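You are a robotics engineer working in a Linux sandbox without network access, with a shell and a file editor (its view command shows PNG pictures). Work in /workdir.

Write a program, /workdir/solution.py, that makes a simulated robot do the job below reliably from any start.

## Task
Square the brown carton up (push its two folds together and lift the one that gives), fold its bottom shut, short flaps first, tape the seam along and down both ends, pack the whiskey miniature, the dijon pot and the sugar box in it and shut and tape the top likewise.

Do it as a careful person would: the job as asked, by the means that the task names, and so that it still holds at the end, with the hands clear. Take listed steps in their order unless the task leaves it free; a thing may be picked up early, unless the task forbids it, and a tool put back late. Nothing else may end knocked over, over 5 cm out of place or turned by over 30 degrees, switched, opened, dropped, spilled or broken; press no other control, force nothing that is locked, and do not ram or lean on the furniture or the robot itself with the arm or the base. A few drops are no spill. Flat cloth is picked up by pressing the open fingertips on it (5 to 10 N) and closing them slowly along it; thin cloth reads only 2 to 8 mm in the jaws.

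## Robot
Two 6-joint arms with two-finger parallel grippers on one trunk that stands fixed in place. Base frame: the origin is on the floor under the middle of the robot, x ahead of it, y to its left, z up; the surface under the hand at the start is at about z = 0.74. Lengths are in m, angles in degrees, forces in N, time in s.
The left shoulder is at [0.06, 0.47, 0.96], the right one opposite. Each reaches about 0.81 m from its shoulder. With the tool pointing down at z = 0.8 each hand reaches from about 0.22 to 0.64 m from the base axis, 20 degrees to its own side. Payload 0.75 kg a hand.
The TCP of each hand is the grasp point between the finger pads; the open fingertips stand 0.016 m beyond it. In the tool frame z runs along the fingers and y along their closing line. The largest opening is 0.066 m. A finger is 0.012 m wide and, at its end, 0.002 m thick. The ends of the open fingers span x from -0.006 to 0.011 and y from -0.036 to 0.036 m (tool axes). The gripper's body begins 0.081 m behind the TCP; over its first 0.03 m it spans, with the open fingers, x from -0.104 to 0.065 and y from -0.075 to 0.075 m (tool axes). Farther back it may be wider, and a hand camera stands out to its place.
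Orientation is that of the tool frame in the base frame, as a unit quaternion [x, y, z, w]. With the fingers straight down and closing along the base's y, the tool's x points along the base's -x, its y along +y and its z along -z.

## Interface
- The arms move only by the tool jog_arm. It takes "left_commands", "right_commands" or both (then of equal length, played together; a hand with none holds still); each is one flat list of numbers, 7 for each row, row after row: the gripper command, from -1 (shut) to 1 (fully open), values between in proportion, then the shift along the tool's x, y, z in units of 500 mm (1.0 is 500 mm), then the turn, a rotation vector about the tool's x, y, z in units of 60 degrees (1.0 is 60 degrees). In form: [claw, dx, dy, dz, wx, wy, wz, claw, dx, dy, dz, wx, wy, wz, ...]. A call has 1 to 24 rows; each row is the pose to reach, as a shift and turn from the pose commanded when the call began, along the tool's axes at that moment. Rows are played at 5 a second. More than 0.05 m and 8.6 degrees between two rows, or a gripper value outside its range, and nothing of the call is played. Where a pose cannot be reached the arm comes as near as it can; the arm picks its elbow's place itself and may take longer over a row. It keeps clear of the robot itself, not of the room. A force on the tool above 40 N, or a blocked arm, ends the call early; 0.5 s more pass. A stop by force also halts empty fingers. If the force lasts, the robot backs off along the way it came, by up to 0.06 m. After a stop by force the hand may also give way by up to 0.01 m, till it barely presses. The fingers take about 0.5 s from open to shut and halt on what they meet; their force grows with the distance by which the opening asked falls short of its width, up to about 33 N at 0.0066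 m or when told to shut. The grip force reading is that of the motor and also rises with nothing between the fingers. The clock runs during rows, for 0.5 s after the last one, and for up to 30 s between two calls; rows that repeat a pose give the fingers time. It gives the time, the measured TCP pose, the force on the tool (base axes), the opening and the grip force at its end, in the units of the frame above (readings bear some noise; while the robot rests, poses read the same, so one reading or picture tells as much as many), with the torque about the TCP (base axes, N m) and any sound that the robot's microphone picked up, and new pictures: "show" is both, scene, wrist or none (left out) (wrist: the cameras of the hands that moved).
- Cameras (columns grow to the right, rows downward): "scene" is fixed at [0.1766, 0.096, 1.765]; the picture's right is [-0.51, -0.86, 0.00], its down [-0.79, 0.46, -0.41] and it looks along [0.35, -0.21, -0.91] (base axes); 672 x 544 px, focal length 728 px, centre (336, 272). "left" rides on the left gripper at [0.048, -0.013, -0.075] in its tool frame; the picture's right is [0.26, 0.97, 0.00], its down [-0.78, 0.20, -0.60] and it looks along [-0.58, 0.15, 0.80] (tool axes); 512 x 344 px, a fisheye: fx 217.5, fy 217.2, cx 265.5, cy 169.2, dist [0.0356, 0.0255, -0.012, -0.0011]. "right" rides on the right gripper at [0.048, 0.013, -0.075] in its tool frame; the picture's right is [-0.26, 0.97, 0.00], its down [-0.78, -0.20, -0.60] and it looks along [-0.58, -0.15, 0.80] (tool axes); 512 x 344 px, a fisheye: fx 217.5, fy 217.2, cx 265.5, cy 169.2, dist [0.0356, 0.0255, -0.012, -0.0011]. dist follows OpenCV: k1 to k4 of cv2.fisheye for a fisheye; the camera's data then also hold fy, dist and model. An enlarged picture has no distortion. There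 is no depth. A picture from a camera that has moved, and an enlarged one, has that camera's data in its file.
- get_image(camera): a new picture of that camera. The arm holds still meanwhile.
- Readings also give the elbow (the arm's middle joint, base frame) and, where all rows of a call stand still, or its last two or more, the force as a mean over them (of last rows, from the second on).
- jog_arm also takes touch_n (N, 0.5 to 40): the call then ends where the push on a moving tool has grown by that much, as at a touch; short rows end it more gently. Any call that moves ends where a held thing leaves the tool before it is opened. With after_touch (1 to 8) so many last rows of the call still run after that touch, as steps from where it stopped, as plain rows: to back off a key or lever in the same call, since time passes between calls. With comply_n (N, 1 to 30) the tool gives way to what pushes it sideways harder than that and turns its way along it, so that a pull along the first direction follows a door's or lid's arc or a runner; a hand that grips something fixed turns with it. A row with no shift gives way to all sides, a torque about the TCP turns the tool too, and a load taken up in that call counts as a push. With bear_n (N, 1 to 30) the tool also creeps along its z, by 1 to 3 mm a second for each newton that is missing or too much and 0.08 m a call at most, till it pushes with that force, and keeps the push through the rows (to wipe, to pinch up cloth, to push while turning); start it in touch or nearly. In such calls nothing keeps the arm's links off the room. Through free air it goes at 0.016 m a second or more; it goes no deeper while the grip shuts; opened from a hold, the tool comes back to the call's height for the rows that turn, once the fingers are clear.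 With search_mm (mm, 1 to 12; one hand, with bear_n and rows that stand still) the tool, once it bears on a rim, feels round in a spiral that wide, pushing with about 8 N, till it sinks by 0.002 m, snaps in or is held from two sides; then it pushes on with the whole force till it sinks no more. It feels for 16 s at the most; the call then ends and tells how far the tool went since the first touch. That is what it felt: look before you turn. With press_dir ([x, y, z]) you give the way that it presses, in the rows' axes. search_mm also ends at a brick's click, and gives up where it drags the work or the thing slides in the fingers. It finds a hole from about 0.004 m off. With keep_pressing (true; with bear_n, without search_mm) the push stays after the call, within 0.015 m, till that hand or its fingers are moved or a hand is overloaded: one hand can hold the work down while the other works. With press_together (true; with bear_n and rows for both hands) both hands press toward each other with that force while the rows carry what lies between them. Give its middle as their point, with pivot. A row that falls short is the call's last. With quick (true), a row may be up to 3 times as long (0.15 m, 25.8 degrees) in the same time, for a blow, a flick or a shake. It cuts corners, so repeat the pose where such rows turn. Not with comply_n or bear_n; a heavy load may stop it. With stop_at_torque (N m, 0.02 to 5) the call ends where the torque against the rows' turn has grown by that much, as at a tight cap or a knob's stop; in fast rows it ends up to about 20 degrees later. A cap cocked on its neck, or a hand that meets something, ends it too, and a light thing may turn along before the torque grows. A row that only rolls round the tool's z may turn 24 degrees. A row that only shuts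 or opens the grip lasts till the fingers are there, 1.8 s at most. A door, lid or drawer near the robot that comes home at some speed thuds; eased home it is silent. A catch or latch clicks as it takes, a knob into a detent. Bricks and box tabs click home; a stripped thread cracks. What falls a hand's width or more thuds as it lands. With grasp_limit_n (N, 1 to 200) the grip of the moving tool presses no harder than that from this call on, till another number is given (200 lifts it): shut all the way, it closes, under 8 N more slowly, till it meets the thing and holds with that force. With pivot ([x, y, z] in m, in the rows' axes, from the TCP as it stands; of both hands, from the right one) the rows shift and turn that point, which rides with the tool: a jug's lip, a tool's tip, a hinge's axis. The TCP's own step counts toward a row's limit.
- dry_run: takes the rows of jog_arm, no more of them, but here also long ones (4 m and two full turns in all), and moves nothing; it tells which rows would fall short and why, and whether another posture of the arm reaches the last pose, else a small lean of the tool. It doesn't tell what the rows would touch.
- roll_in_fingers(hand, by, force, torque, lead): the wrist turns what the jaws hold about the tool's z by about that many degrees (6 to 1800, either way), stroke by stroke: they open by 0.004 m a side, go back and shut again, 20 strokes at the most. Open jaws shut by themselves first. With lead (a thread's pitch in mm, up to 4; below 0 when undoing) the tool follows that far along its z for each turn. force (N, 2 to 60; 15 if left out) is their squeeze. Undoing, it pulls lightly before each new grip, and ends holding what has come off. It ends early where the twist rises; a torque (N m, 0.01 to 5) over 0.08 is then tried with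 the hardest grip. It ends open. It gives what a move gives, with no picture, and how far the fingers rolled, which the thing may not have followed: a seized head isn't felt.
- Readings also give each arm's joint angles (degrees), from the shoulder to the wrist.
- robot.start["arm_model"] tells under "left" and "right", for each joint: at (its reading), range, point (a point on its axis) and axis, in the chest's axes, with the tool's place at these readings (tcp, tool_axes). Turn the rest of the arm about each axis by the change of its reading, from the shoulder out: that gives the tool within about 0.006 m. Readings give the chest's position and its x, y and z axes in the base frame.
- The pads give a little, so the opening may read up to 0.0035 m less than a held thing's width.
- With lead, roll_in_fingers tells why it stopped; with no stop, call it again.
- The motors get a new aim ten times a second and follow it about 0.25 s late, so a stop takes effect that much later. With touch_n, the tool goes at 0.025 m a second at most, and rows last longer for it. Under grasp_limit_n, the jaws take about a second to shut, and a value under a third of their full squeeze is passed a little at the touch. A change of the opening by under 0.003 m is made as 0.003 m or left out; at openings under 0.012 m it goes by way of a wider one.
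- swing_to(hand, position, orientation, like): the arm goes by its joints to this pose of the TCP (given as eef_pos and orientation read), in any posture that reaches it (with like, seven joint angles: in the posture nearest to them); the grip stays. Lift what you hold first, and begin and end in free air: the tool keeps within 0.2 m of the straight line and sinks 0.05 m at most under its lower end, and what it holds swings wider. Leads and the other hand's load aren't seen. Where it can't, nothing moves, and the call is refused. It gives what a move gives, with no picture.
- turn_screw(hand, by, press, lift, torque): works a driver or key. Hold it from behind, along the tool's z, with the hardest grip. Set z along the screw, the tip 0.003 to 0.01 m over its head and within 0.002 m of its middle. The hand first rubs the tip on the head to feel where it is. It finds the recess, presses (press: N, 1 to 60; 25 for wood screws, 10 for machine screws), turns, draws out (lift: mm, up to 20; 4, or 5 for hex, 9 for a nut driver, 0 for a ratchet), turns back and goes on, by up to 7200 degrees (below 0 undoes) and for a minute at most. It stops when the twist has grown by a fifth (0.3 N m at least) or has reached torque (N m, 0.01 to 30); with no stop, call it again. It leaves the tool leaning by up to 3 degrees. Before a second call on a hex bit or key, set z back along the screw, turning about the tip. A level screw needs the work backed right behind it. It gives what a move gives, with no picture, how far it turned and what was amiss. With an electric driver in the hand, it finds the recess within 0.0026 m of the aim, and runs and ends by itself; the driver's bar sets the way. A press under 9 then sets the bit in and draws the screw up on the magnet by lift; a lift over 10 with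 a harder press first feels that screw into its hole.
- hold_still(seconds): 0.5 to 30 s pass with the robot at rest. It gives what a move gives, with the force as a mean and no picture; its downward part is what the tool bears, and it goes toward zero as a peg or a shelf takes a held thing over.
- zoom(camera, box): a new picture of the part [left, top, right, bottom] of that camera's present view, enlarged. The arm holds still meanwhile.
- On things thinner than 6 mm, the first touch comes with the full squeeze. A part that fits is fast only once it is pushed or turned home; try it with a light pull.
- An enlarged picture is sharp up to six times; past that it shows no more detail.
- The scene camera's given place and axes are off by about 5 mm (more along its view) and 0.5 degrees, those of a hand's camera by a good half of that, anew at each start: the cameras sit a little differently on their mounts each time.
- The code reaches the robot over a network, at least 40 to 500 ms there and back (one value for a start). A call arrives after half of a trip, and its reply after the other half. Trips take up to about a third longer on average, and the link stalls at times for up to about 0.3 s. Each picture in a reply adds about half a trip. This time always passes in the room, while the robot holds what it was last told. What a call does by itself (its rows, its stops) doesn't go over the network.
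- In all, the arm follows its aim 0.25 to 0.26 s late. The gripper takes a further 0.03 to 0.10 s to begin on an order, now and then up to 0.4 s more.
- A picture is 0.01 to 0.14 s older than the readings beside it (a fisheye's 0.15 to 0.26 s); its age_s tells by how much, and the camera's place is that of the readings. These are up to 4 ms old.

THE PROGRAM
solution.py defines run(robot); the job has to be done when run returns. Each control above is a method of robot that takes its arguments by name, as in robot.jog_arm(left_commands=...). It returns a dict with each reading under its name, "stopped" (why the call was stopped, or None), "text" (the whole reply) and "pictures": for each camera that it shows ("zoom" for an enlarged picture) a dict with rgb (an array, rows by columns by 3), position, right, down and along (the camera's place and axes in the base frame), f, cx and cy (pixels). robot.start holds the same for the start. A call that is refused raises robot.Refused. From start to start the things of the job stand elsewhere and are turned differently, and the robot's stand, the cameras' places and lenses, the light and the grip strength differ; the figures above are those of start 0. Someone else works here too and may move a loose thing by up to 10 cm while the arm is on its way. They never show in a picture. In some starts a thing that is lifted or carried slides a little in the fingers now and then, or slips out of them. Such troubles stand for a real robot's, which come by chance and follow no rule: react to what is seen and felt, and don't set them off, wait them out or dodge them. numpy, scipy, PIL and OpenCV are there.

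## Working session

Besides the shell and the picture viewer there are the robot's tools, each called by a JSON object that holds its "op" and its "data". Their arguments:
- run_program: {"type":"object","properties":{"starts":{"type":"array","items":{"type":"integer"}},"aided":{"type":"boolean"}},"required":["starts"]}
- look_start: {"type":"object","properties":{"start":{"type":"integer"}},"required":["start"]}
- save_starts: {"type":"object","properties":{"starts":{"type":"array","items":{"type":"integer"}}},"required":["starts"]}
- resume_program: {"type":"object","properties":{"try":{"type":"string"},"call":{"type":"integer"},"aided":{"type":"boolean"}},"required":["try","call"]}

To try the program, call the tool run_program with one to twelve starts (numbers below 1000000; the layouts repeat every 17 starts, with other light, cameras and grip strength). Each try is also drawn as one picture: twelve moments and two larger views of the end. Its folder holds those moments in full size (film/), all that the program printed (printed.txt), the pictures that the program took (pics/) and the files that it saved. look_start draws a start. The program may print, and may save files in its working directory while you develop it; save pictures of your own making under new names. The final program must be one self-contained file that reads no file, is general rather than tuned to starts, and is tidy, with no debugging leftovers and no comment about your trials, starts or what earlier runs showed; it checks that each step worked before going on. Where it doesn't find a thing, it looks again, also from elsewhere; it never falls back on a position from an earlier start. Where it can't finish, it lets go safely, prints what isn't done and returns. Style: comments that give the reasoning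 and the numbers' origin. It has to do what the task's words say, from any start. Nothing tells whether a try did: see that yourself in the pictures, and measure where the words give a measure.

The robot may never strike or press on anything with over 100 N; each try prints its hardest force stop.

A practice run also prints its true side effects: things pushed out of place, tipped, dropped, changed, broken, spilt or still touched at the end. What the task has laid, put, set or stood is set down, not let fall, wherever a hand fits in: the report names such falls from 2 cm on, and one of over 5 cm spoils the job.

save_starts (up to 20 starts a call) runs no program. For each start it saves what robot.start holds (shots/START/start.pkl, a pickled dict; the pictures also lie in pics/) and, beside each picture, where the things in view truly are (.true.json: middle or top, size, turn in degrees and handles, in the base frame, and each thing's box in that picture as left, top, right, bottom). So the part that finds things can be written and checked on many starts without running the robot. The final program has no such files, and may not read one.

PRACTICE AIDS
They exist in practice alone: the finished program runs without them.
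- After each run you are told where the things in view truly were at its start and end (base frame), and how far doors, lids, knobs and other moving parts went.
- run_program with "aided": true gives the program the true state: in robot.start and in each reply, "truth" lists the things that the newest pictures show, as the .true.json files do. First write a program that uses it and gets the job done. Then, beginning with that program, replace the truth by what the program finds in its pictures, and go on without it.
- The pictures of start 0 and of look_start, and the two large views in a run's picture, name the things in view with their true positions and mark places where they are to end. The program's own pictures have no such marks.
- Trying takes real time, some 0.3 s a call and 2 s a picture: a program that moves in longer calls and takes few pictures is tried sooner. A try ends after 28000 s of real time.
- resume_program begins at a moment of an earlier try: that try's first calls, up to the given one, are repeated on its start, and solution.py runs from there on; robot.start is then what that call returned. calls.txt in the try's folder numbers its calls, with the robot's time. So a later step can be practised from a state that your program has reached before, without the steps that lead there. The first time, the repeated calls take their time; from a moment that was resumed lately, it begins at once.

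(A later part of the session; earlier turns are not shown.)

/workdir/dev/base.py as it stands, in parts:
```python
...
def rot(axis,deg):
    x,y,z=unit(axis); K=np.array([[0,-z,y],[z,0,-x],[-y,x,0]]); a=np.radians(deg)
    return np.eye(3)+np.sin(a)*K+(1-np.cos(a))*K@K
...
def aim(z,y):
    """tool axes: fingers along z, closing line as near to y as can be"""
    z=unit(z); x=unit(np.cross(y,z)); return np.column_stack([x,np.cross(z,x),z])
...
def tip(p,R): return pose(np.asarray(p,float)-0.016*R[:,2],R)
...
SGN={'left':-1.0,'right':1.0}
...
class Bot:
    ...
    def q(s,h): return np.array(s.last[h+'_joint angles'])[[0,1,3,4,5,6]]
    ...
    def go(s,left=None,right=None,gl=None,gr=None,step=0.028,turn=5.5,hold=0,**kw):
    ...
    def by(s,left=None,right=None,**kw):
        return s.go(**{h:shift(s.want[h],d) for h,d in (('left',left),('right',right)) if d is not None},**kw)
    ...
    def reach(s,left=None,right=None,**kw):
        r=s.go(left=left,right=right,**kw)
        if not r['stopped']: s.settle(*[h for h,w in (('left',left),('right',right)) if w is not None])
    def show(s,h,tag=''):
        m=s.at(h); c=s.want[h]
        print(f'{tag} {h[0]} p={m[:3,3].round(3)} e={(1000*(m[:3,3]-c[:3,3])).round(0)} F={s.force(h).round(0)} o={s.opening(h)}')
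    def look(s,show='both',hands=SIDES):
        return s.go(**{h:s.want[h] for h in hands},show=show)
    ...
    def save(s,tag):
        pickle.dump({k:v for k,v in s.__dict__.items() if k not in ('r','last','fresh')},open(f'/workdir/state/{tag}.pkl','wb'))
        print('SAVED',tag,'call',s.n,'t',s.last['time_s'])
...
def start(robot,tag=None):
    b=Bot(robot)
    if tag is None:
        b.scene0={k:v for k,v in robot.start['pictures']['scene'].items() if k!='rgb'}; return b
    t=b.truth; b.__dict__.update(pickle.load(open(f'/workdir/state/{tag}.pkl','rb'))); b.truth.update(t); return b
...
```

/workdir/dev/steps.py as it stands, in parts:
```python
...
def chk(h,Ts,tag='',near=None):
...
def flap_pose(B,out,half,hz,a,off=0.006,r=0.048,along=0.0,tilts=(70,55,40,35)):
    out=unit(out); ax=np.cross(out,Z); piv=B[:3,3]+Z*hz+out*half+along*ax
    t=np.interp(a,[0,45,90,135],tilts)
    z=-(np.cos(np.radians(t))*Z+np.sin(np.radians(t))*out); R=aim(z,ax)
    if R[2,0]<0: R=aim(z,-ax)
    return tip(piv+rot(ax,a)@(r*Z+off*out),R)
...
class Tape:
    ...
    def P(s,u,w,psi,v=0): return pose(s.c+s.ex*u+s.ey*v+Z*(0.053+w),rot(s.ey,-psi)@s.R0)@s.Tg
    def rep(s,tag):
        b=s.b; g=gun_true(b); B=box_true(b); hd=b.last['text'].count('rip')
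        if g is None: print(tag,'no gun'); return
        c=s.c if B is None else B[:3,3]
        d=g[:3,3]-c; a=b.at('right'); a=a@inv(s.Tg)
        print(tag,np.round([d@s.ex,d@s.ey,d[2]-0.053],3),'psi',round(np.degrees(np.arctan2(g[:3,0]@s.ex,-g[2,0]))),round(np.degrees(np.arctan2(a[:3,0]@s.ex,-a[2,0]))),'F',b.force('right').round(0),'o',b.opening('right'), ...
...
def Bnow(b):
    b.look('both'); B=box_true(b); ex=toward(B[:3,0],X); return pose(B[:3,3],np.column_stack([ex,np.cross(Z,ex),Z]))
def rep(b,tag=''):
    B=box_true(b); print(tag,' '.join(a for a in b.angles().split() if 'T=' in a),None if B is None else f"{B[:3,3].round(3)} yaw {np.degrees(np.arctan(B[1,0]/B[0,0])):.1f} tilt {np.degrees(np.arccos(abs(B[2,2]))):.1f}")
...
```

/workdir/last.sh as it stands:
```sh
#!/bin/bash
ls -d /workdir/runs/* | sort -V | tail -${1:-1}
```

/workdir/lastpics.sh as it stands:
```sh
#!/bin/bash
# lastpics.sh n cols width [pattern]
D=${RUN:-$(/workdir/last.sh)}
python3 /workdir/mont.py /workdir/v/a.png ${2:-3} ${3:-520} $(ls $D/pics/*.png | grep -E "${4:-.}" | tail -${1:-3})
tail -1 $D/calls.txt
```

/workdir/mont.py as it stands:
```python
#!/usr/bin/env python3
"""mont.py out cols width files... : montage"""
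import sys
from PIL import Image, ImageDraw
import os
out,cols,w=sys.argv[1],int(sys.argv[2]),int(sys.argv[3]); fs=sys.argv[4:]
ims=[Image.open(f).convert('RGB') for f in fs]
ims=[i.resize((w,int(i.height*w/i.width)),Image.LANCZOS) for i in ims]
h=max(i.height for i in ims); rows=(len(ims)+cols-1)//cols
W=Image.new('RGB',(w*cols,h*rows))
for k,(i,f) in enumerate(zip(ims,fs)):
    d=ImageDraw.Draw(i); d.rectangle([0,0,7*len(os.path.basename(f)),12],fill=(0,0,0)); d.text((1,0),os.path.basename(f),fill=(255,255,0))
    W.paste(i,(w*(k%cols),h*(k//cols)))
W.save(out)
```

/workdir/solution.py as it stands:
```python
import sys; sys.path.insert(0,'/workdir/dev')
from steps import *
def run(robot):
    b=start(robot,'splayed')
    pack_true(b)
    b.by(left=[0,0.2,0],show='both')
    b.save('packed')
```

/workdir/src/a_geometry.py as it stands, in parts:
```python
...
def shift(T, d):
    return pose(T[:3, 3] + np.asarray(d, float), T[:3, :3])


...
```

```bash
cd /workdir
cat runs/033_start5/solution.py; cat runs/034_start5/solution.py; cat runs/036_start5/solution.py;  cat runs/037_start5/solution.py; cat runs/038_start5/solution.py
```

```text
import sys; sys.path.insert(0,'/workdir/dev')
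from steps import *
def run(robot):
    b=start(robot,'short')
    b.look('wrist'); B=box_true(b); c=B[:3,3]
    b.by(left=[0,0.1,0.1],right=[0,-0.03,0.08])
    for h in ('right','left'):
        out=toward(B[:3,0],-SGN[h]*Y); piv=c+out*0.1018+Z*0.047
        def P(op,dz,t=10):
            z=-(np.cos(np.radians(t))*Z+np.sin(np.radians(t))*out); R=aim(z,-SGN[h]*out)
            return tip(piv+out*(0.009-op/2*np.cos(np.radians(t)))+Z*dz,R)
        chk(h,[b.want[h],P(0.066,0.06),P(0.066,-0.025)],near=b.q(h))
        b.go(**{h:P(0.066,0.07),'g'+h[0]:1}); b.reach(**{h:P(0.066,0.04)})
        b.go(**{h:P(0.066,-0.022)},step=0.006,show='wrist'); print(b.angles(),b.force(h).round(0))
        for op in (0.05,0.04,0.03,0.022,0.016):
            b.go(**{h:P(op,-0.022),'g'+h[0]:op/0.033-1},hold=2,show='wrist'); print(op,b.opening(h),b.last[h+'_gripper_force'],b.angles(),b.force(h).round(0))
        b.look('both')
        b.go(**{h:P(0.05,-0.022),'g'+h[0]:0.5},hold=1); b.go(**{h:P(0.05,0.05)},step=0.01,show='wrist'); print('free',b.angles(),box_true(b)[:3,3])
        b.by(**{h:out*0.15+Z*0.03})
    b.save('pinched')
import sys; sys.path.insert(0,'/workdir/dev')
from steps import *
def run(robot):
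    b=start(robot,'pinched')
    yaw_true(b,[0.41,-0.04])
    B=box_true(b)
    F=lambda h,a,off=0.006: flap_pose(B,toward(B[:3,1],-SGN[h]*Y),0.0718,0.051,a,off,r=0.052)
    b.by(right=[0,-0.08,0.0])
    b.go(**{h:F(h,0,0.04) for h in SIDES},gl=-1,gr=-1)
    b.reach(**{h:F(h,0,0.012) for h in SIDES})
    for top in (90,105):
        r=b.go(**{h:[F(h,a) for a in range(0,top+1,5)] for h in SIDES},step=0.008,show='both'); print(top,b.angles(),b.force('left').round(0),b.force('right').round(0))
        if r['stopped']: return
        b.go(**{h:[F(h,a) for a in range(top,5,-10)] for h in SIDES},step=0.015,show='wrist'); print('   free',b.angles(),box_true(b)[:3,3])
    B=box_true(b); c=B[:3,3]; ex=toward(B[:3,0],X)
    H=lambda dz: tip(c-ex*0.06+Z*(0.053+dz),aim(-Z*np.cos(.35)+ex*np.sin(.35),np.cross(Z,ex)))
    b.by(left=[0,0.02,0.06],right=[0,-0.15,0.05],gl=1,gr=1)
    chk('left',[b.want['left'],H(0.07),H(0)],near=b.q('left'))
    b.reach(left=H(0.07))
    for dz in (0.03,0.01,0.003,0):
        b.go(left=H(dz),step=0.005,show='wrist'); print(dz,b.angles(),b.force('left').round(0))
    b.look('both')
    b.save('held')
import sys; sys.path.insert(0,'/workdir/dev')
from steps import *
def run(robot):
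    b=start(robot,'held')
    b.trim['left']=np.zeros(6)
    B=box_true(b); c=B[:3,3]; ex=toward(B[:3,0],X)
    H=lambda dz: tip(c-ex*0.065+Z*(0.053+dz),aim(-Z*np.cos(.65)+ex*np.sin(.65),np.cross(Z,ex)))
    b.reach(left=H(0.055))
    for dz in (0.02,0.005,0,-0.005):
        b.go(left=H(dz),step=0.005,show='wrist'); b.show('left'); print(dz,b.angles())
    gun_take(b)
    b.save('armed')
import sys; sys.path.insert(0,'/workdir/dev')
from steps import *
def run(robot):
    b=start(robot,'armed')
    b.by(left=[0,0,-0.012],step=0.004); b.look('wrist'); print(b.angles()); b.show('left')
    B=box_true(b); c=B[:3,3]; ex=toward(B[:3,0],X); ey=np.cross(Z,ex)
    G=gun_true(b); Tg=inv(G)@b.want['right']
    R0=np.column_stack([-Z,ex,-ey])
    P=lambda u,w,psi: pose(c+ex*u+Z*(0.053+w),rot(ey,-psi)@R0)@Tg
    def rep(tag):
        g=gun_true(b); 
        if g is None: print(tag,'no gun'); return
        d=g[:3,3]-c; print(tag,np.round([d@ex,d@ey,d[2]-0.053],3),g[:3,0].round(2),b.force('right').round(0),[k for k in b.fresh if 'tape' in k],box_true(b)[:3,3].round(3) if box_true(b) is not None else '')
    e=0.1035
    chk('right',[b.want['right'],P(e+0.04,0.05,8),P(e+0.04,-0.04,8),P(e,0.01,8),P(0,0.01,20)],near=b.q('right'))
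    b.go(right=shift(P(e+0.04,0.05,8),[0,-0.15,0])); b.go(right=P(e+0.04,0.03,8)); b.go(right=P(e+0.035,-0.04,8),show='wrist'); rep('out')
    b.go(right=P(e+0.011,-0.04,8),step=0.004,show='wrist'); rep('near')
    b.go(right=P(e-0.004,-0.04,8),step=0.004,show='both'); rep('press')
    b.go(right=P(e-0.004,-0.005,8),step=0.004,show='both'); rep('up')
    b.go(right=[P(e-0.008,0.002,10),P(e-0.02,0.003,15),P(e-0.04,0.003,20)],step=0.004,show='both'); rep('edge')
    b.go(right=P(e-0.07,0.003,15),step=0.004,show='both'); rep('top'); print(b.angles())
    b.zoom(c+[0.08,0,0.05],0.1)
    print(b.last['text'][-400:])
    b.save('taping')
import sys; sys.path.insert(0,'/workdir/dev')
from steps import *
def run(robot):
    b=start(robot,'taping')
    b.look('wrist'); t=Tape(b); P=t.P; e=0.1035; c,ex,ey=t.c,t.ex,t.ey
    t.rep('start')
    b.go(right=P(0.0,0.003,10),step=0.005,show='wrist'); t.rep('top')
    b.by(left=[0,0,0.04],step=0.008); b.by(left=[0,0.12,0.03],gl=-1,show='wrist'); print(b.angles()); t.rep('free')
    b.go(right=P(-0.03,0.003,10),step=0.005,show='wrist'); t.rep('top')
    H=lambda dz: tip(c+ex*0.03+ey*0.052+Z*(0.053+dz),aim(-Z*np.cos(.95)-ey*np.sin(.95),-ex)*[1,1,1])
    H0=H
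    if H(0)[2,0]<0: H=lambda dz: H0(dz)@pose([0,0,0],rot(Z,180))
    chk('left',[b.want['left'],H(0.03)],near=b.q('left'))
    b.go(left=H(0.03)); b.go(left=H(-0.012),step=0.005,show='both'); b.show('left'); t.rep('held')
    for u,w,psi in ((-0.07,0.003,15),(-0.10,0.003,20),(-0.125,0.003,30)):
        b.go(right=P(u,w,psi),step=0.005,show='wrist'); t.rep(u)
    b.look('both'); b.save('end')
```

```bash
cd /workdir; ls runs/048_start5/pics | grep png | tr '\n' ' '; ./lastpics.sh 4 4 380 scene
```

```text
328_left.png 328_right.png 328_scene.png 329_left.png 329_right.png 329_scene.png 332_left.png 343_left.png 343_scene.png 345_left.png 345_scene.png 359_left.png 359_scene.png 361_left.png 361_scene.png 374_left.png 374_scene.png 376_left.png 376_scene.png 377_left.png 377_scene.png 313 617.3 s jog_arm
```

View /workdir/v/a.png

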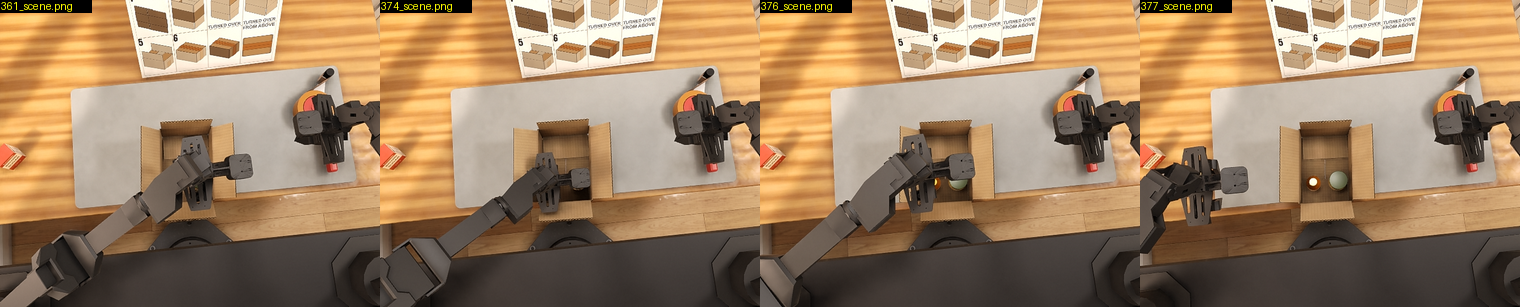

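```bash
cd /workdir; cat >> dev/steps.py <<'E'
FOLD=[(0.075,0.018),(0.05,0.03),(0.025,0.043),(0.006,0.048),(-0.019,0.046),(-0.037,0.035),(-0.046,0.017),(-0.048,0.002)]
def open_pose(h,B,out,o,u,op,back,side):
    """leading fingertip at (o,u) from the hinge; closing line along out"""
    ex=B[:3,0]; piv=B[:3,3]+Z*0.0465+out*0.1018
    R=rot(B[:3,1],-back)@rot(ex,SGN[h]*side)@aim(-Z,-SGN[h]*ex)
    d=R[:,1]*np.sign(R[:,1]@out)
    return tip(piv+out*o+Z*u+d*op/2,R)
def close_true(b):
    B=Bnow(b); ex,ey=B[:3,0],B[:3,1]
    far=lambda o,u,op=0.058,back=0: open_pose('left',B,ex,o,u,op,back,25)
    near=lambda o,u,op=0.04,back=0: open_pose('right',B,-ex,o,u,op,back,25)
    Wn=[near(o,u,back=k) for (o,u),k in zip(FOLD,(15,15,15,15,12,8,4,0))]
    Wf=[far(min(o,0.012),max(u,0.045) if o>0 else u,back=k) for (o,u),k in zip(FOLD,(25,25,25,25,18,10,4,0))]
    chk('left',[shift(Wf[0],[0,0,0.06])]+Wf,near=b.q('left')); chk('right',Wn,near=b.q('right'))
    b.go(left=shift(Wf[0],[0,0.03,0.06]),right=shift(Wn[0],[0,-0.05,0.07]),gl=0.058/0.033-1,gr=0.04/0.033-1)
    b.reach(left=Wf[0],right=Wn[0])
    for a,z in ((1,4),(4,6),(6,8)):
        b.go(left=Wf[a:z],right=Wn[a:z],step=0.008,show='both'); rep(b,z)
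    b.go(left=far(-0.049,-0.022),right=near(-0.048,-0.018),step=0.005,show='both'); rep(b,'down'); b.show('right')
    for op in (0.045,0.03,0.02,0.014):
        b.go(left=far(0.008-op,-0.022,op),gl=op/0.033-1,hold=2,show='wrist'); rep(b,op)
    b.go(left=far(0.012-0.05,-0.022,0.05),gl=0.5,hold=1); b.by(left=[0,0.02,0.08],step=0.01,show='both'); rep(b,'free')
    F=lambda h,o,u: tip(B[:3,3]+Z*(0.0505+u)-SGN[h]*ey*(0.0718+o)-ex*0.0,flap_pose(B,-SGN[h]*ey,0,0,max(0,np.degrees(np.arctan2(-o,u))))[:3,:3])
    W=[F('left',*p) for p in FOLD+[(-0.048,-0.01)]]
    b.by(left=[-0.05,0.15,0.02],gl=-1); b.go(left=shift(W[0],[0,0.02,0.05])); b.reach(left=W[0])
    for a,z in ((1,4),(4,6),(6,9)):
        b.go(left=W[a:z],step=0.008,show='both'); rep(b,z)
    b.by(right=[0,-0.02,0.05],step=0.01); b.by(right=[0.03,-0.15,0.03],gr=-1,show='both'); rep(b,'r off')
    V=[F('right',*p) for p in FOLD+[(-0.048,-0.01)]]
    b.go(right=shift(V[0],[0,-0.02,0.05])); b.reach(right=V[0])
    for a,z in ((1,4),(4,6),(6,9)):
        b.go(right=V[a:z],step=0.008,show='both'); rep(b,z)
    b.go(left=W[3:-1][::-1],right=V[3:-1][::-1],step=0.012,show='both'); rep(b,'free'); b.by(left=[0,0.05,0.05],right=[0,-0.05,0.05])
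E
cat > solution.py <<'E'
import sys; sys.path.insert(0,'/workdir/dev')
from steps import *
def run(robot):
    b=start(robot,'packed')
    close_true(b)
    b.save('closed')
E
```

```text
(no output)
```

{"op": "resume_program", "data": {"try": "048_start5", "call": 313, "aided": true}}

```text
start 5: the program ran to its end; ended at 678 s after 34 calls; force stops 1, the hardest at 40 N; side effects: none; picture: runs/049_start5/film.png
truly, at the start (base frame, m): brown carton middle [0.472, -0.029, 0.754], turned -90.0 degrees; whiskey miniature middle [0.428, 0.197, 0.792], turned 85.0 degrees; brown carton inside top [0.428, -0.029, 0.825], turned -90.0 degrees; dijon pot middle [0.527, 0.25, 0.785], turned -83.0 degrees; sugar box middle [0.621, 0.118, 0.791], turned 100.0 degrees; brown carton back bottom flap middle [0.385, -0.169, 0.763], turned to 0.0 degrees (shut 90.0, open 0.0); brown carton front bottom flap middle [0.386, -0.029, 0.754], turned to 0.0 degrees (shut 90.0, open 0.0); brown carton left bottom flap middle [0.39, 0.001, 0.76], turned to 0.0 degrees (shut 90.0, open 0.0); brown carton back wall middle [0.472, -0.169, 0.763], turned to 178.0 degrees (shut 90.0, open 0.0); brown carton left wall middle [0.472, 0.001, 0.76], turned to 2.0 degrees (shut 90.0, open 0.0); grey packing board middle [0.497, -0.1, 0.746], turned -90.0 degrees; brown carton back top flap middle [0.558, -0.17, 0.763], turned to 0.0 degrees (shut 90.0, open 0.0); brown carton left top flap middle [0.555, 0.0, 0.76], turned to 0.0 degrees (shut 90.0, open 0.0); brown carton front top flap middle [0.559, -0.03, 0.754], turned to 0.0 degrees (shut 90.0, open 0.0)
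truly, at the end (base frame, m): brown carton middle [0.428, -0.022, 0.804], turned -173.0 degrees; whiskey miniature middle [0.366, 0.076, 0.801], turned 148.0 degrees; brown carton inside top [0.418, 0.05, 0.761], turned -173.0 degrees; dijon pot middle [0.381, 0.008, 0.793], turned -21.0 degrees; sugar box middle [0.482, 0.499, 0.779], turned 133.0 degrees; brown carton front top flap middle [0.43, -0.043, 0.885], turned to -33.4 degrees (shut 90.0, open 0.0); brown carton back top flap middle [0.401, 0.14, 0.886], turned to -38.7 degrees (shut 90.0, open 0.0); brown carton right top flap middle [0.343, 0.039, 0.873], turned to 54.6 degrees (shut 90.0, open 0.0); brown carton left top flap middle [0.486, 0.056, 0.871], turned to 59.3 degrees (shut 90.0, open 0.0); brown carton right wall middle [0.315, 0.036, 0.806], turned to 87.5 degrees (shut 90.0, open 0.0); grey packing board middle [0.497, -0.1, 0.746], turned -90.0 degrees; brown carton front bottom flap middle [0.423, 0.014, 0.754], turned to 89.0 degrees (shut 90.0, open 0.0); brown carton right bottom flap middle [0.35, 0.042, 0.759], turned to 89.6 degrees (shut 90.0, open 0.0); brown carton left wall middle [0.517, 0.062, 0.806], turned to 87.5 degrees (shut 90.0, open 0.0); brown carton back wall middle [0.403, 0.119, 0.807], turned to 92.5 degrees (shut 90.0, open 0.0); brown carton left bottom flap middle [0.481, 0.057, 0.759], turned to 89.6 degrees (shut 90.0, open 0.0)
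truly, parts that move: brown carton back bottom flap turns from 90 (shut) to 0 (open) degrees: 0 at the start, 0 to 89.8 on the way, 89.4 at the end; brown carton front bottom flap turns from 90 (shut) to 0 (open) degrees: 0 at the start, 0 to 89.1 on the way, 89 at the end; brown carton left bottom flap turns from 90 (shut) to 0 (open) degrees: 0 at the start, 0 to 89.7 on the way, 89.6 at the end; brown carton back wall turns from 90 (shut) to 0 (open) degrees: 178 at the start, 92.5 to 178 on the way, 92.5 at the end; brown carton left wall turns from 90 (shut) to 0 (open) degrees: 2 at the start, 2 to 87.5 on the way, 87.5 at the end; brown carton back top flap turns from 90 (shut) to 0 (open) degrees: 0 at the start, -55.4 to 0 on the way, -38.7 at the end; brown carton left top flap turns from 90 (shut) to 0 (open) degrees: 0 at the start, -4.9 to 108.9 on the way, 59.3 at the end; brown carton front top flap turns from 90 (shut) to 0 (open) degrees: 0 at the start, -44.2 to 0 on the way, -33.4 at the end
06 -21..19 30..40 -42..6
4 backT=-39 frontT=-44 leftT=10 rightT=6 [ 0.4   -0.014  0.806] yaw -7.1 tilt 1.1
6 backT=-39 frontT=-44 leftT=58 rightT=50 [ 0.404 -0.016  0.806] yaw -8.8 tilt 0.6
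8 backT=-39 frontT=-44 leftT=88 rightT=93 [ 0.404 -0.015  0.806] yaw -9.0 tilt 0.6
down backT=-39 frontT=-44 leftT=95 rightT=93 [ 0.407 -0.013  0.806] yaw -11.3 tilt 1.1
 r p=[ 0.325 -0.002  0.872] e=[ 1.  9. 23.] F=[-2. -3. 26.] o=0.0408
0.045 backT=-39 frontT=-44 leftT=96 rightT=93 [ 0.408 -0.012  0.806] yaw -11.6 tilt 0.6
0.03 backT=-39 frontT=-44 leftT=97 rightT=93 [ 0.408 -0.012  0.806] yaw -11.6 tilt 1.1
0.02 backT=-39 frontT=-44 leftT=98 rightT=93 [ 0.408 -0.012  0.806] yaw -11.6 tilt 1.1
0.014 backT=-39 frontT=-44 leftT=98 rightT=93 [ 0.409 -0.012  0.806] yaw -11.9 tilt 1.1
free backT=-39 frontT=-44 leftT=59 rightT=93 [ 0.41  -0.007  0.806] yaw -9.0 tilt 1.1
  >> ['left hand out of reach, approached as far as the arm can: row 15 (row 15: joint 6 at its end (1 is at the shoulder); short by 0.004 m and 8.0 degrees)']
  >> ['left hand out of reach, approached as far as the arm can: row 1 (row 1: joint 6 at its end (1 is at the shoulder); short by 0.003 m and 5.0 degrees)']
  >> ['left hand out of reach, approached as far as the arm can: row 1 (row 1: joint 6 at its end (1 is at the shoulder); short by 0.002 m and 5.0 degrees)']
4 backT=-39 frontT=-44 leftT=59 rightT=93 [ 0.41  -0.007  0.806] yaw -9.0 tilt 0.6
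  >> ['left hand out of reach, approached as far as the arm can: row 1 (row 1: joint 6 at its end (1 is at the shoulder); short by 0.005 m and 5.0 degrees)']
6 backT=-39 frontT=-44 leftT=59 rightT=93 [ 0.41  -0.007  0.806] yaw -9.0 tilt 0.6
  >> ['left hand out of reach, approached as far as the arm can: row 1 (row 1: joint 6 at its end (1 is at the shoulder); short by 0.008 m and 5.0 degrees)']
9 backT=-39 frontT=-44 leftT=59 rightT=93 [ 0.41  -0.007  0.806] yaw -9.0 tilt 0.6
r off backT=-39 frontT=-44 leftT=59 rightT=55 [ 0.406 -0.015  0.806] yaw -5.1 tilt 1.1
4 backT=-39 frontT=-24 leftT=59 rightT=55 [0.422 0.014 0.806] yaw 9.6 tilt 1.1
6 backT=-39 frontT=-24 leftT=59 rightT=55 [0.415 0.05  0.806] yaw 7.3 tilt 1.1
9 backT=-39 frontT=-28 leftT=59 rightT=55 [0.415 0.05  0.805] yaw 7.5 tilt 1.1
  >> ['left hand out of reach, approached as far as the arm can: row 1 (row 1: joint 6 at its end (1 is at the shoulder); short by 0.008 m and 5.0 degrees)']
free backT=-39 frontT=-28 leftT=59 rightT=55 [0.415 0.05  0.806] yaw 7.5 tilt 1.1
SAVED closed call 347 t 678.4
```

```bash
cd /workdir; head -8 runs/049_start5/printed.txt; ls runs/049_start5/pics | grep png | tr '\n' ' '; P=runs/049_start5/pics; python3 mont.py v/a.png 3 500 $(ls $P/*scene.png | sed -n '3p;5p') $(ls $P/*left.png | sed -n '5p')
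```

```text
 left ok 43..45 47..58 33..48 5..21 50..72 -59..-56
 right ok 56..78 18..28 92..106 -21..19 30..40 -42..6
4 backT=-39 frontT=-44 leftT=10 rightT=6 [ 0.4   -0.014  0.806] yaw -7.1 tilt 1.1
6 backT=-39 frontT=-44 leftT=58 rightT=50 [ 0.404 -0.016  0.806] yaw -8.8 tilt 0.6
8 backT=-39 frontT=-44 leftT=88 rightT=93 [ 0.404 -0.015  0.806] yaw -9.0 tilt 0.6
down backT=-39 frontT=-44 leftT=95 rightT=93 [ 0.407 -0.013  0.806] yaw -11.3 tilt 1.1
 r p=[ 0.325 -0.002  0.872] e=[ 1.  9. 23.] F=[-2. -3. 26.] o=0.0408
0.045 backT=-39 frontT=-44 leftT=96 rightT=93 [ 0.408 -0.012  0.806] yaw -11.6 tilt 0.6
382_left.png 382_scene.png 383_left.png 383_right.png 383_scene.png 389_left.png 389_right.png 389_scene.png 390_left.png 390_right.png 390_scene.png 391_left.png 391_right.png 391_scene.png 392_left.png 392_right.png 392_scene.png 393_left.png 394_left.png 395_left.png 396_left.png 398_left.png 398_scene.png 403_left.png 403_scene.png 404_left.png 404_scene.png 406_right.png 406_scene.png 412_right.png 412_scene.png 413_right.png 413_scene.png 414_right.png 414_scene.png 
```

View /workdir/v/a.png

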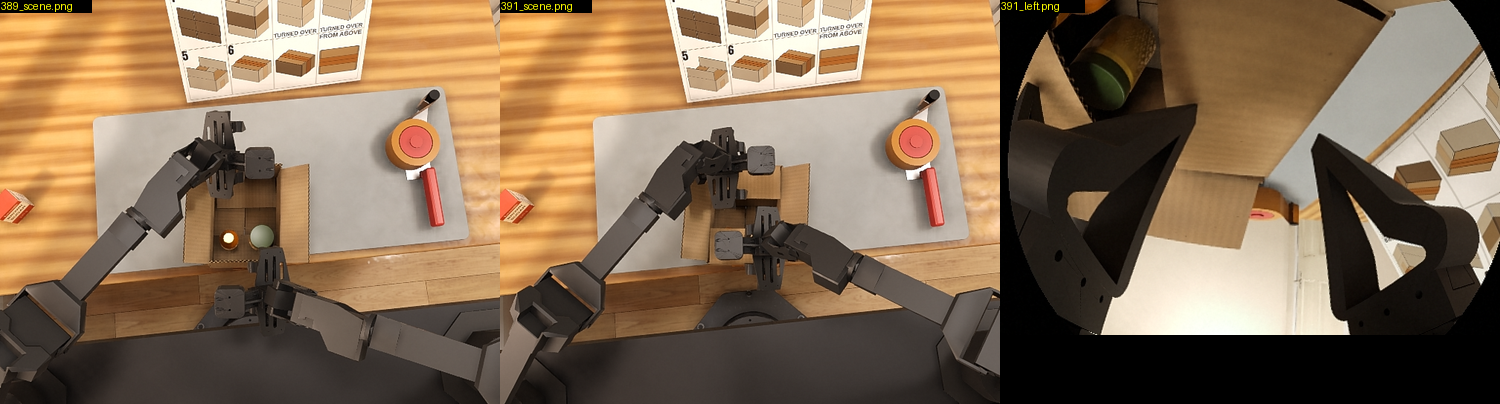

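```bash
cd /workdir
cat > solution.py <<'E'
import sys; sys.path.insert(0,'/workdir/dev')
from steps import *
def run(robot):
    b=start(robot,'end')
    b.by(left=[0,0,-0.008],step=0.004,show='wrist'); t=Tape(b); P=t.P; e=0.1035; c,ex,ey=t.c,t.ex,t.ey
    for u,w,psi in ((-0.115,0.02,50),(-0.135,0.015,60),(-0.135,0.0,60),(-0.12,0,60),(-0.098,0,60),(-0.105,-0.005,50),(-0.11,-0.015,40),(-0.11,-0.02,30),(-0.112,-0.025,20),(-0.115,-0.03,10),(-0.12,-0.03,0),(-0.13,-0.035,0),(-0.15,-0.035,0),(-0.18,-0.035,0)):
        r=b.go(right=P(u,w,psi),step=0.004,turn=3,show='wrist'); t.rep((u,w))
        if 'snap' in r['text']: break
    b.look('both')
E
```

```text
(no output)
```

{"op": "resume_program", "data": {"try": "038_start5", "call": 196, "aided": true}}

```text
start 5: the program ran to its end; ended at 418 s after 16 calls; force stops 0; side effects: parcel back bottom is still touched; parcel gun is still touched; picture: runs/050_start5/film.png
truly, at the start (base frame, m): brown carton middle [0.472, -0.029, 0.754], turned -90.0 degrees; whiskey miniature middle [0.428, 0.197, 0.792], turned 85.0 degrees; brown carton inside top [0.428, -0.029, 0.825], turned -90.0 degrees; dijon pot middle [0.527, 0.25, 0.785], turned -83.0 degrees; sugar box middle [0.621, 0.118, 0.791], turned 100.0 degrees; brown carton back bottom flap middle [0.385, -0.169, 0.763], turned to 0.0 degrees (shut 90.0, open 0.0); brown carton front bottom flap middle [0.386, -0.029, 0.754], turned to 0.0 degrees (shut 90.0, open 0.0); brown carton left bottom flap middle [0.39, 0.001, 0.76], turned to 0.0 degrees (shut 90.0, open 0.0); brown carton back wall middle [0.472, -0.169, 0.763], turned to 178.0 degrees (shut 90.0, open 0.0); brown carton left wall middle [0.472, 0.001, 0.76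], turned to 2.0 degrees (shut 90.0, open 0.0); grey packing board middle [0.497, -0.1, 0.746], turned -90.0 degrees; brown carton back top flap middle [0.558, -0.17, 0.763], turned to 0.0 degrees (shut 90.0, open 0.0); brown carton left top flap middle [0.555, 0.0, 0.76], turned to 0.0 degrees (shut 90.0, open 0.0); brown carton front top flap middle [0.559, -0.03, 0.754], turned to 0.0 degrees (shut 90.0, open 0.0)
truly, at the end (base frame, m): brown carton middle [0.403, -0.134, 0.873], turned 1.0 degrees; whiskey miniature middle [0.456, 0.58, 0.78], turned 137.0 degrees; brown carton inside top [0.401, -0.062, 0.918], turned 1.0 degrees; dijon pot middle [0.356, 0.6, 0.773], turned -34.0 degrees; sugar box middle [0.412, 0.48, 0.779], turned 133.0 degrees; brown carton back bottom flap middle [0.406, -0.026, 0.924], turned to 90.3 degrees (shut 90.0, open 0.0); brown carton back wall middle [0.405, 0.01, 0.873], turned to 92.4 degrees (shut 90.0, open 0.0); brown carton right bottom flap middle [0.47, -0.059, 0.92], turned to 90.0 degrees (shut 90.0, open 0.0); red tape gun middle [0.273, -0.061, 1.013], turned -175.0 degrees; brown carton front bottom flap middle [0.402, -0.098, 0.925], turned to 88.6 degrees (shut 90.0, open 0.0); brown carton right wall middle [0.506, -0.06, 0.873], turned to 87.6 degrees (shut 90.0, open 0.0); brown carton left bottom flap middle [0.338, -0.065, 0.92], turned to 90.0 degrees (shut 90.0, open 0.0); brown carton left wall middle [0.302, -0.064, 0.873], turned to 87.6 degrees (shut 90.0, open 0.0); brown carton left top flap middle [0.302, -0.064, 0.791], turned to 0.0 degrees (shut 90.0, open 0.0); grey packing board middle [0.497, -0.1, 0.746], turned -90.0 degrees; carton leaflet middle [0.804, -0.112, 0.873], turned -88.0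 degrees
truly, parts that move: brown carton back bottom flap turns from 90 (shut) to 0 (open) degrees: 0 at the start, 0 to 90.3 on the way, 90.3 at the end; brown carton front bottom flap turns from 90 (shut) to 0 (open) degrees: 0 at the start, 0 to 88.6 on the way, 88.6 at the end; brown carton left bottom flap turns from 90 (shut) to 0 (open) degrees: 0 at the start, 0 to 90 on the way, 90 at the end; brown carton back wall turns from 90 (shut) to 0 (open) degrees: 178 at the start, 92.4 to 178 on the way, 92.4 at the end; brown carton left wall turns from 90 (shut) to 0 (open) degrees: 2 at the start, 2 to 87.6 on the way, 87.6 at the end; brown carton back top flap turns from 90 (shut) to 0 (open) degrees: 0 at the start, 0 to 0 on the way, 0 at the end; brown carton left top flap turns from 90 (shut) to 0 (open) degrees: 0 at the start, 0 to 0 on the way, 0 at the end; brown carton front top flap turns from 90 (shut) to 0 (open) degrees: 0 at the start, 0 to 0 on the way, 0 at the end
(-0.115, 0.02) [-0.099 -0.001  0.013] psi 52 49 F [ 5.  8. -5.] o 0.022 box [0. 0. 0.]
  >> ['heard: rip']
(-0.135, 0.015) [-0.127 -0.001 -0.008] psi 57 57 F [2. 1. 3.] o 0.0216 box [0. 0. 0.]
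(-0.135, 0.0) [-0.127 -0.004 -0.02 ] psi 58 57 F [2. 2. 3.] o 0.0216 box [0. 0. 0.]
(-0.12, 0) [-0.115 -0.004 -0.024] psi 57 57 F [-6. -9. -2.] o 0.0216 box [0. 0. 0.]
  >> ['heard: rip']
(-0.098, 0) [-0.115 -0.001 -0.043] psi 50 56 F [-11.  -8.  -2.] o 0.0228 box [ 1. -1.  0.]
(-0.105, -0.005) [-0.117 -0.003 -0.042] psi 42 47 F [ -0.   0. -13.] o 0.0228 box [ 1. -1.  0.]
(-0.11, -0.015) [-0.128 -0.001 -0.047] psi 32 38 F [-6. -8. -3.] o 0.0228 box [ 1. -1.  0.]
(-0.11, -0.02) [-0.131 -0.001 -0.047] psi 22 28 F [-8. -7. -2.] o 0.0228 box [ 1. -1.  0.]
(-0.112, -0.025) [-0.14   0.002 -0.046] psi 12 18 F [-8. -7. -3.] o 0.0228 box [ 1. -1.  0.]
(-0.115, -0.03) [-0.148  0.004 -0.039] psi 2 7 F [-13.  -4.   3.] o 0.0228 box [1. 0. 0.]
(-0.12, -0.03) [-0.154  0.003 -0.029] psi -8 -3 F [-11.  -5.   4.] o 0.0228 box [1. 0. 0.]
(-0.13, -0.035) [-0.157  0.004 -0.032] psi -7 -2 F [6. 5. 2.] o 0.0228 box [1. 0. 0.]
(-0.15, -0.035) [-0.175  0.001 -0.04 ] psi -7 -1 F [ 6.  6. -1.] o 0.0228 box [1. 0. 0.]
(-0.18, -0.035) [-0.19   0.005 -0.053] psi -3 -1 F [ 9.  8. -7.] o 0.0218 box [2. 0. 0.]
```

```bash
cd /workdir; P=runs/046_start5/pics; python3 - <<'E'
from PIL import Image
import glob
a=Image.open(sorted(glob.glob('/workdir/runs/046_start5/pics/*scene.png'))[3]).crop((180,120,480,400)).resize((480,448))
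b=Image.open(sorted(glob.glob('/workdir/runs/050_start5/pics/*scene.png'))[-1]).crop((230,200,530,480)).resize((480,448))
W=Image.new('RGB',(960,448)); W.paste(a,(0,0)); W.paste(b,(480,0)); W.save('/workdir/v/a.png')
E
```

```text
(no output)
```

View /workdir/v/a.png

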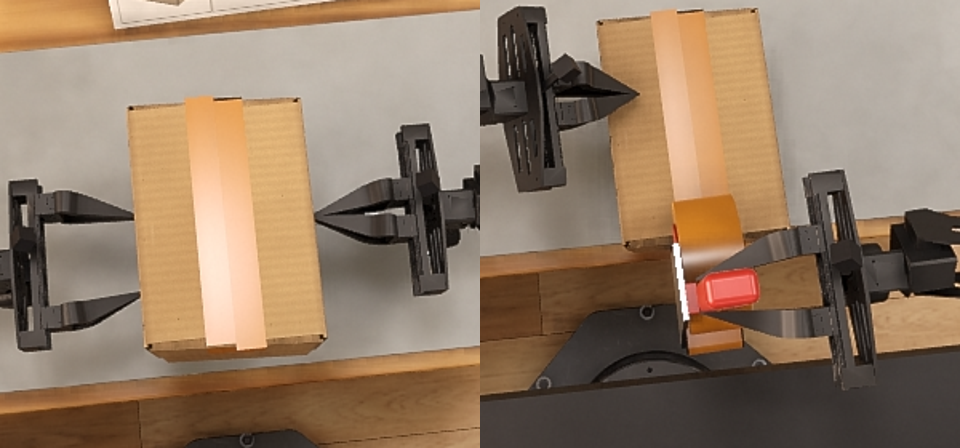

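```bash
cd /workdir; ls runs/0[0-3]*/pics/*zoom.png | head -40 | tr '\n' ' '; ls runs/036_start5/pics/*.png runs/037_start5/pics/*.png | xargs -n1 basename | tr '\n' ' '; ls runs/046_start5/pics/*scene.png
```

```text
runs/004_start4/pics/004_zoom.png runs/004_start4/pics/005_zoom.png runs/004_start4/pics/006_zoom.png runs/004_start4/pics/007_zoom.png runs/004_start4/pics/008_zoom.png runs/004_start4/pics/013_zoom.png runs/004_start4/pics/019_zoom.png runs/004_start4/pics/025_zoom.png runs/004_start4/pics/031_zoom.png runs/009_start5/pics/017_zoom.png runs/011_start5/pics/018_zoom.png runs/012_start5/pics/029_zoom.png runs/013_start5/pics/030_zoom.png runs/013_start5/pics/036_zoom.png runs/015_start5/pics/005_zoom.png runs/015_start5/pics/010_zoom.png runs/015_start5/pics/015_zoom.png runs/019_start5/pics/030_zoom.png runs/019_start5/pics/032_zoom.png runs/020_start5/pics/035_zoom.png runs/020_start5/pics/037_zoom.png runs/021_start5/pics/037_zoom.png runs/021_start5/pics/041_zoom.png runs/021_start5/pics/045_zoom.png runs/021_start5/pics/049_zoom.png runs/021_start5/pics/053_zoom.png runs/021_start5/pics/057_zoom.png runs/037_start5/pics/232_zoom.png runs/038_start5/pics/235_zoom.png runs/039_start5/pics/251_zoom.png 198_left.png 198_right.png 198_scene.png 203_left.png 204_left.png 205_left.png 206_left.png 207_right.png 214_right.png 215_right.png 216_right.png 217_right.png 219_right.png 220_right.png 220_scene.png 221_right.png 221_scene.png 223_left.png 223_right.png 226_right.png 227_right.png 228_right.png 228_scene.png 229_right.png 229_scene.png 230_right.png 230_scene.png 231_right.png 231_scene.png 232_zoom.png runs/046_start5/pics/276_scene.png
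runs/046_start5/pics/277_scene.png
runs/046_start5/pics/283_scene.png
runs/046_start5/pics/284_scene.png
runs/046_start5/pics/285_scene.png
runs/046_start5/pics/286_scene.png
runs/046_start5/pics/287_scene.png
runs/046_start5/pics/289_scene.png
runs/046_start5/pics/293_scene.png
```

```bash
cd /workdir; python3 - <<'E'
from PIL import Image
a=Image.open('runs/046_start5/pics/285_scene.png').crop((180,130,480,390)).resize((450,390))
b=Image.open('runs/004_start4/pics/007_zoom.png').resize((482,390))
c=Image.open('runs/049_start5/pics/389_scene.png').crop((500,105,620,315)).resize((223,390),Image.LANCZOS)
d=Image.open('runs/004_start4/pics/008_zoom.png').resize((482,390))
W=Image.new('RGB',(1640,390)); W.paste(a,(0,0)); W.paste(b,(450,0)); W.paste(c,(932,0)); W.paste(d,(1155,0)); W.save('v/a.png')
E
```

```text
(no output)
```

View /workdir/v/a.png

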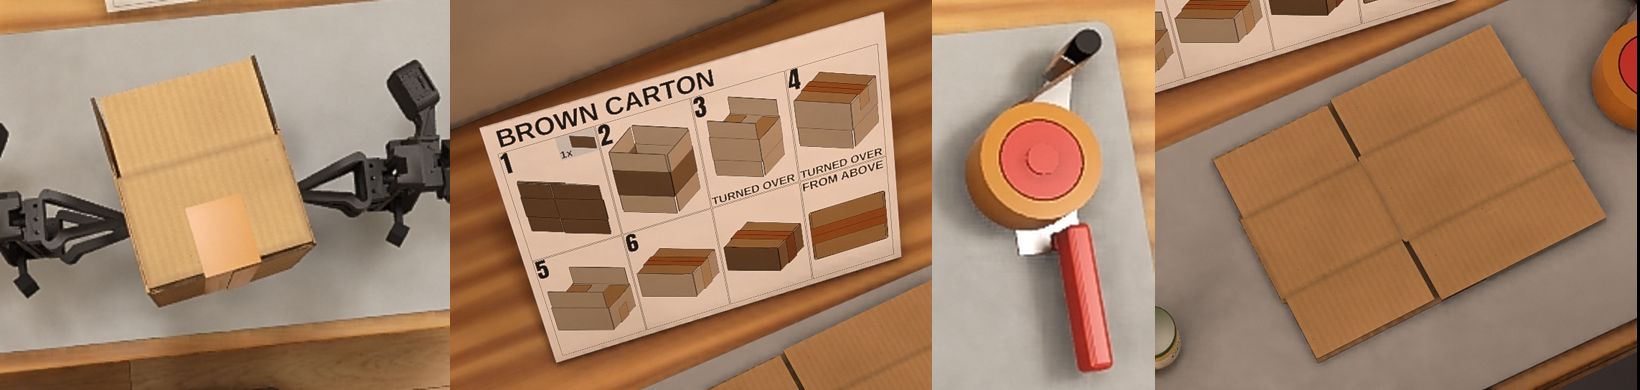

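```bash
cd /workdir; cat > solution.py <<'E'
import sys; sys.path.insert(0,'/workdir/dev')
from steps import *
def run(robot):
    b=start(robot,'end')
    b.by(left=[0,0,-0.008],step=0.004,show='wrist'); t=Tape(b); P=t.P; e=0.1035; c,ex,ey=t.c,t.ex,t.ey
    b.go(right=[P(*w) for w in ((-0.115,0.02,50),(-0.135,0.015,60),(-0.135,0.0,60),(-0.12,0,60),(-0.098,0,60))],step=0.004)
    for u,w,psi in ((-0.125,-0.015,50),(-0.135,-0.02,35),(-0.14,-0.025,25),(-0.14,-0.035,25),(-0.14,-0.045,25),(-0.14,-0.055,25),(-0.145,-0.065,25),(-0.155,-0.075,25),(-0.165,-0.08,25),(-0.18,-0.08,25)):
        r=b.go(right=P(u,w,psi),step=0.004,turn=3,show='wrist'); t.rep((u,w))
        if 'snap' in r['text']: break
    b.look('both')
E
```

```text
(no output)
```

{"op": "resume_program", "data": {"try": "038_start5", "call": 196, "aided": true}}

```text
start 5: the program ran to its end; ended at 411 s after 13 calls; force stops 0; side effects: parcel back bottom is still touched; parcel gun is still touched; picture: runs/051_start5/film.png
truly, at the start (base frame, m): brown carton middle [0.472, -0.029, 0.754], turned -90.0 degrees; whiskey miniature middle [0.428, 0.197, 0.792], turned 85.0 degrees; brown carton inside top [0.428, -0.029, 0.825], turned -90.0 degrees; dijon pot middle [0.527, 0.25, 0.785], turned -83.0 degrees; sugar box middle [0.621, 0.118, 0.791], turned 100.0 degrees; brown carton back bottom flap middle [0.385, -0.169, 0.763], turned to 0.0 degrees (shut 90.0, open 0.0); brown carton front bottom flap middle [0.386, -0.029, 0.754], turned to 0.0 degrees (shut 90.0, open 0.0); brown carton left bottom flap middle [0.39, 0.001, 0.76], turned to 0.0 degrees (shut 90.0, open 0.0); brown carton back wall middle [0.472, -0.169, 0.763], turned to 178.0 degrees (shut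 90.0, open 0.0); brown carton left wall middle [0.472, 0.001, 0.76], turned to 2.0 degrees (shut 90.0, open 0.0); grey packing board middle [0.497, -0.1, 0.746], turned -90.0 degrees; brown carton back top flap middle [0.558, -0.17, 0.763], turned to 0.0 degrees (shut 90.0, open 0.0); brown carton left top flap middle [0.555, 0.0, 0.76], turned to 0.0 degrees (shut 90.0, open 0.0); brown carton front top flap middle [0.559, -0.03, 0.754], turned to 0.0 degrees (shut 90.0, open 0.0)
truly, at the end (base frame, m): brown carton middle [0.402, -0.134, 0.873], turned 1.0 degrees; whiskey miniature middle [0.456, 0.58, 0.78], turned 137.0 degrees; brown carton inside top [0.4, -0.063, 0.918], turned 1.0 degrees; dijon pot middle [0.356, 0.6, 0.773], turned -34.0 degrees; sugar box middle [0.412, 0.48, 0.779], turned 133.0 degrees; brown carton back bottom flap middle [0.405, -0.026, 0.924], turned to 90.3 degrees (shut 90.0, open 0.0); brown carton back wall middle [0.404, 0.009, 0.873], turned to 92.5 degrees (shut 90.0, open 0.0); brown carton right bottom flap middle [0.469, -0.06, 0.92], turned to 90.0 degrees (shut 90.0, open 0.0); red tape gun middle [0.223, -0.064, 0.973], turned -4.0 degrees; brown carton front bottom flap middle [0.401, -0.099, 0.925], turned to 88.5 degrees (shut 90.0, open 0.0); brown carton right wall middle [0.505, -0.06, 0.873], turned to 87.5 degrees (shut 90.0, open 0.0); brown carton left bottom flap middle [0.337, -0.065, 0.92], turned to 90.0 degrees (shut 90.0, open 0.0); brown carton left wall middle [0.301, -0.065, 0.873], turned to 87.5 degrees (shut 90.0, open 0.0); brown carton left top flap middle [0.301, -0.065, 0.791], turned to 0.0 degrees (shut 90.0, open 0.0); grey packing board middle [0.497, -0.1, 0.746], turned -90.0 degrees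; carton leaflet middle [0.804, -0.112, 0.873], turned -88.0 degrees
truly, parts that move: brown carton back bottom flap turns from 90 (shut) to 0 (open) degrees: 0 at the start, 0 to 90.3 on the way, 90.3 at the end; brown carton front bottom flap turns from 90 (shut) to 0 (open) degrees: 0 at the start, 0 to 88.6 on the way, 88.5 at the end; brown carton left bottom flap turns from 90 (shut) to 0 (open) degrees: 0 at the start, 0 to 90 on the way, 90 at the end; brown carton back wall turns from 90 (shut) to 0 (open) degrees: 178 at the start, 92.5 to 178 on the way, 92.5 at the end; brown carton left wall turns from 90 (shut) to 0 (open) degrees: 2 at the start, 2 to 87.5 on the way, 87.5 at the end; brown carton back top flap turns from 90 (shut) to 0 (open) degrees: 0 at the start, 0 to 0 on the way, 0 at the end; brown carton left top flap turns from 90 (shut) to 0 (open) degrees: 0 at the start, 0 to 0 on the way, 0 at the end; brown carton front top flap turns from 90 (shut) to 0 (open) degrees: 0 at the start, 0 to 0 on the way, 0 at the end
  >> ['heard: rip']
  >> ['heard: rip']
(-0.125, -0.015) [-0.137 -0.003 -0.05 ] psi 42 48 F [  2.  -1. -13.] o 0.0228 box [ 1. -1.  0.]
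(-0.135, -0.02) [-0.153 -0.004 -0.05 ] psi 27 33 F [ -0.   0. -12.] o 0.0228 box [ 1. -1.  0.]
(-0.14, -0.025) [-0.162 -0.001 -0.049] psi 17 23 F [-7. -6. -4.] o 0.0228 box [ 1. -1.  0.]
(-0.14, -0.035) [-0.159 -0.003 -0.058] psi 18 23 F [-1.  1.  2.] o 0.0228 box [ 1. -1.  0.]
(-0.14, -0.045) [-0.158 -0.    -0.068] psi 18 23 F [0. 2. 1.] o 0.0228 box [ 1. -1.  0.]
(-0.14, -0.055) [-0.162 -0.001 -0.075] psi 17 23 F [-1.  2.  4.] o 0.0228 box [ 1. -1.  0.]
(-0.145, -0.065) [-0.169  0.001 -0.085] psi 17 23 F [-1.  2.  4.] o 0.0228 box [ 1. -1.  0.]
(-0.155, -0.075) [-0.177 -0.002 -0.097] psi 17 23 F [2. 2. 3.] o 0.0228 box [ 1. -1.  0.]
  >> ['heard: snap']
(-0.165, -0.08) [-0.184 -0.003 -0.103] psi 18 23 F [2. 2. 2.] o 0.0228 box [ 1. -1.  0.]
```

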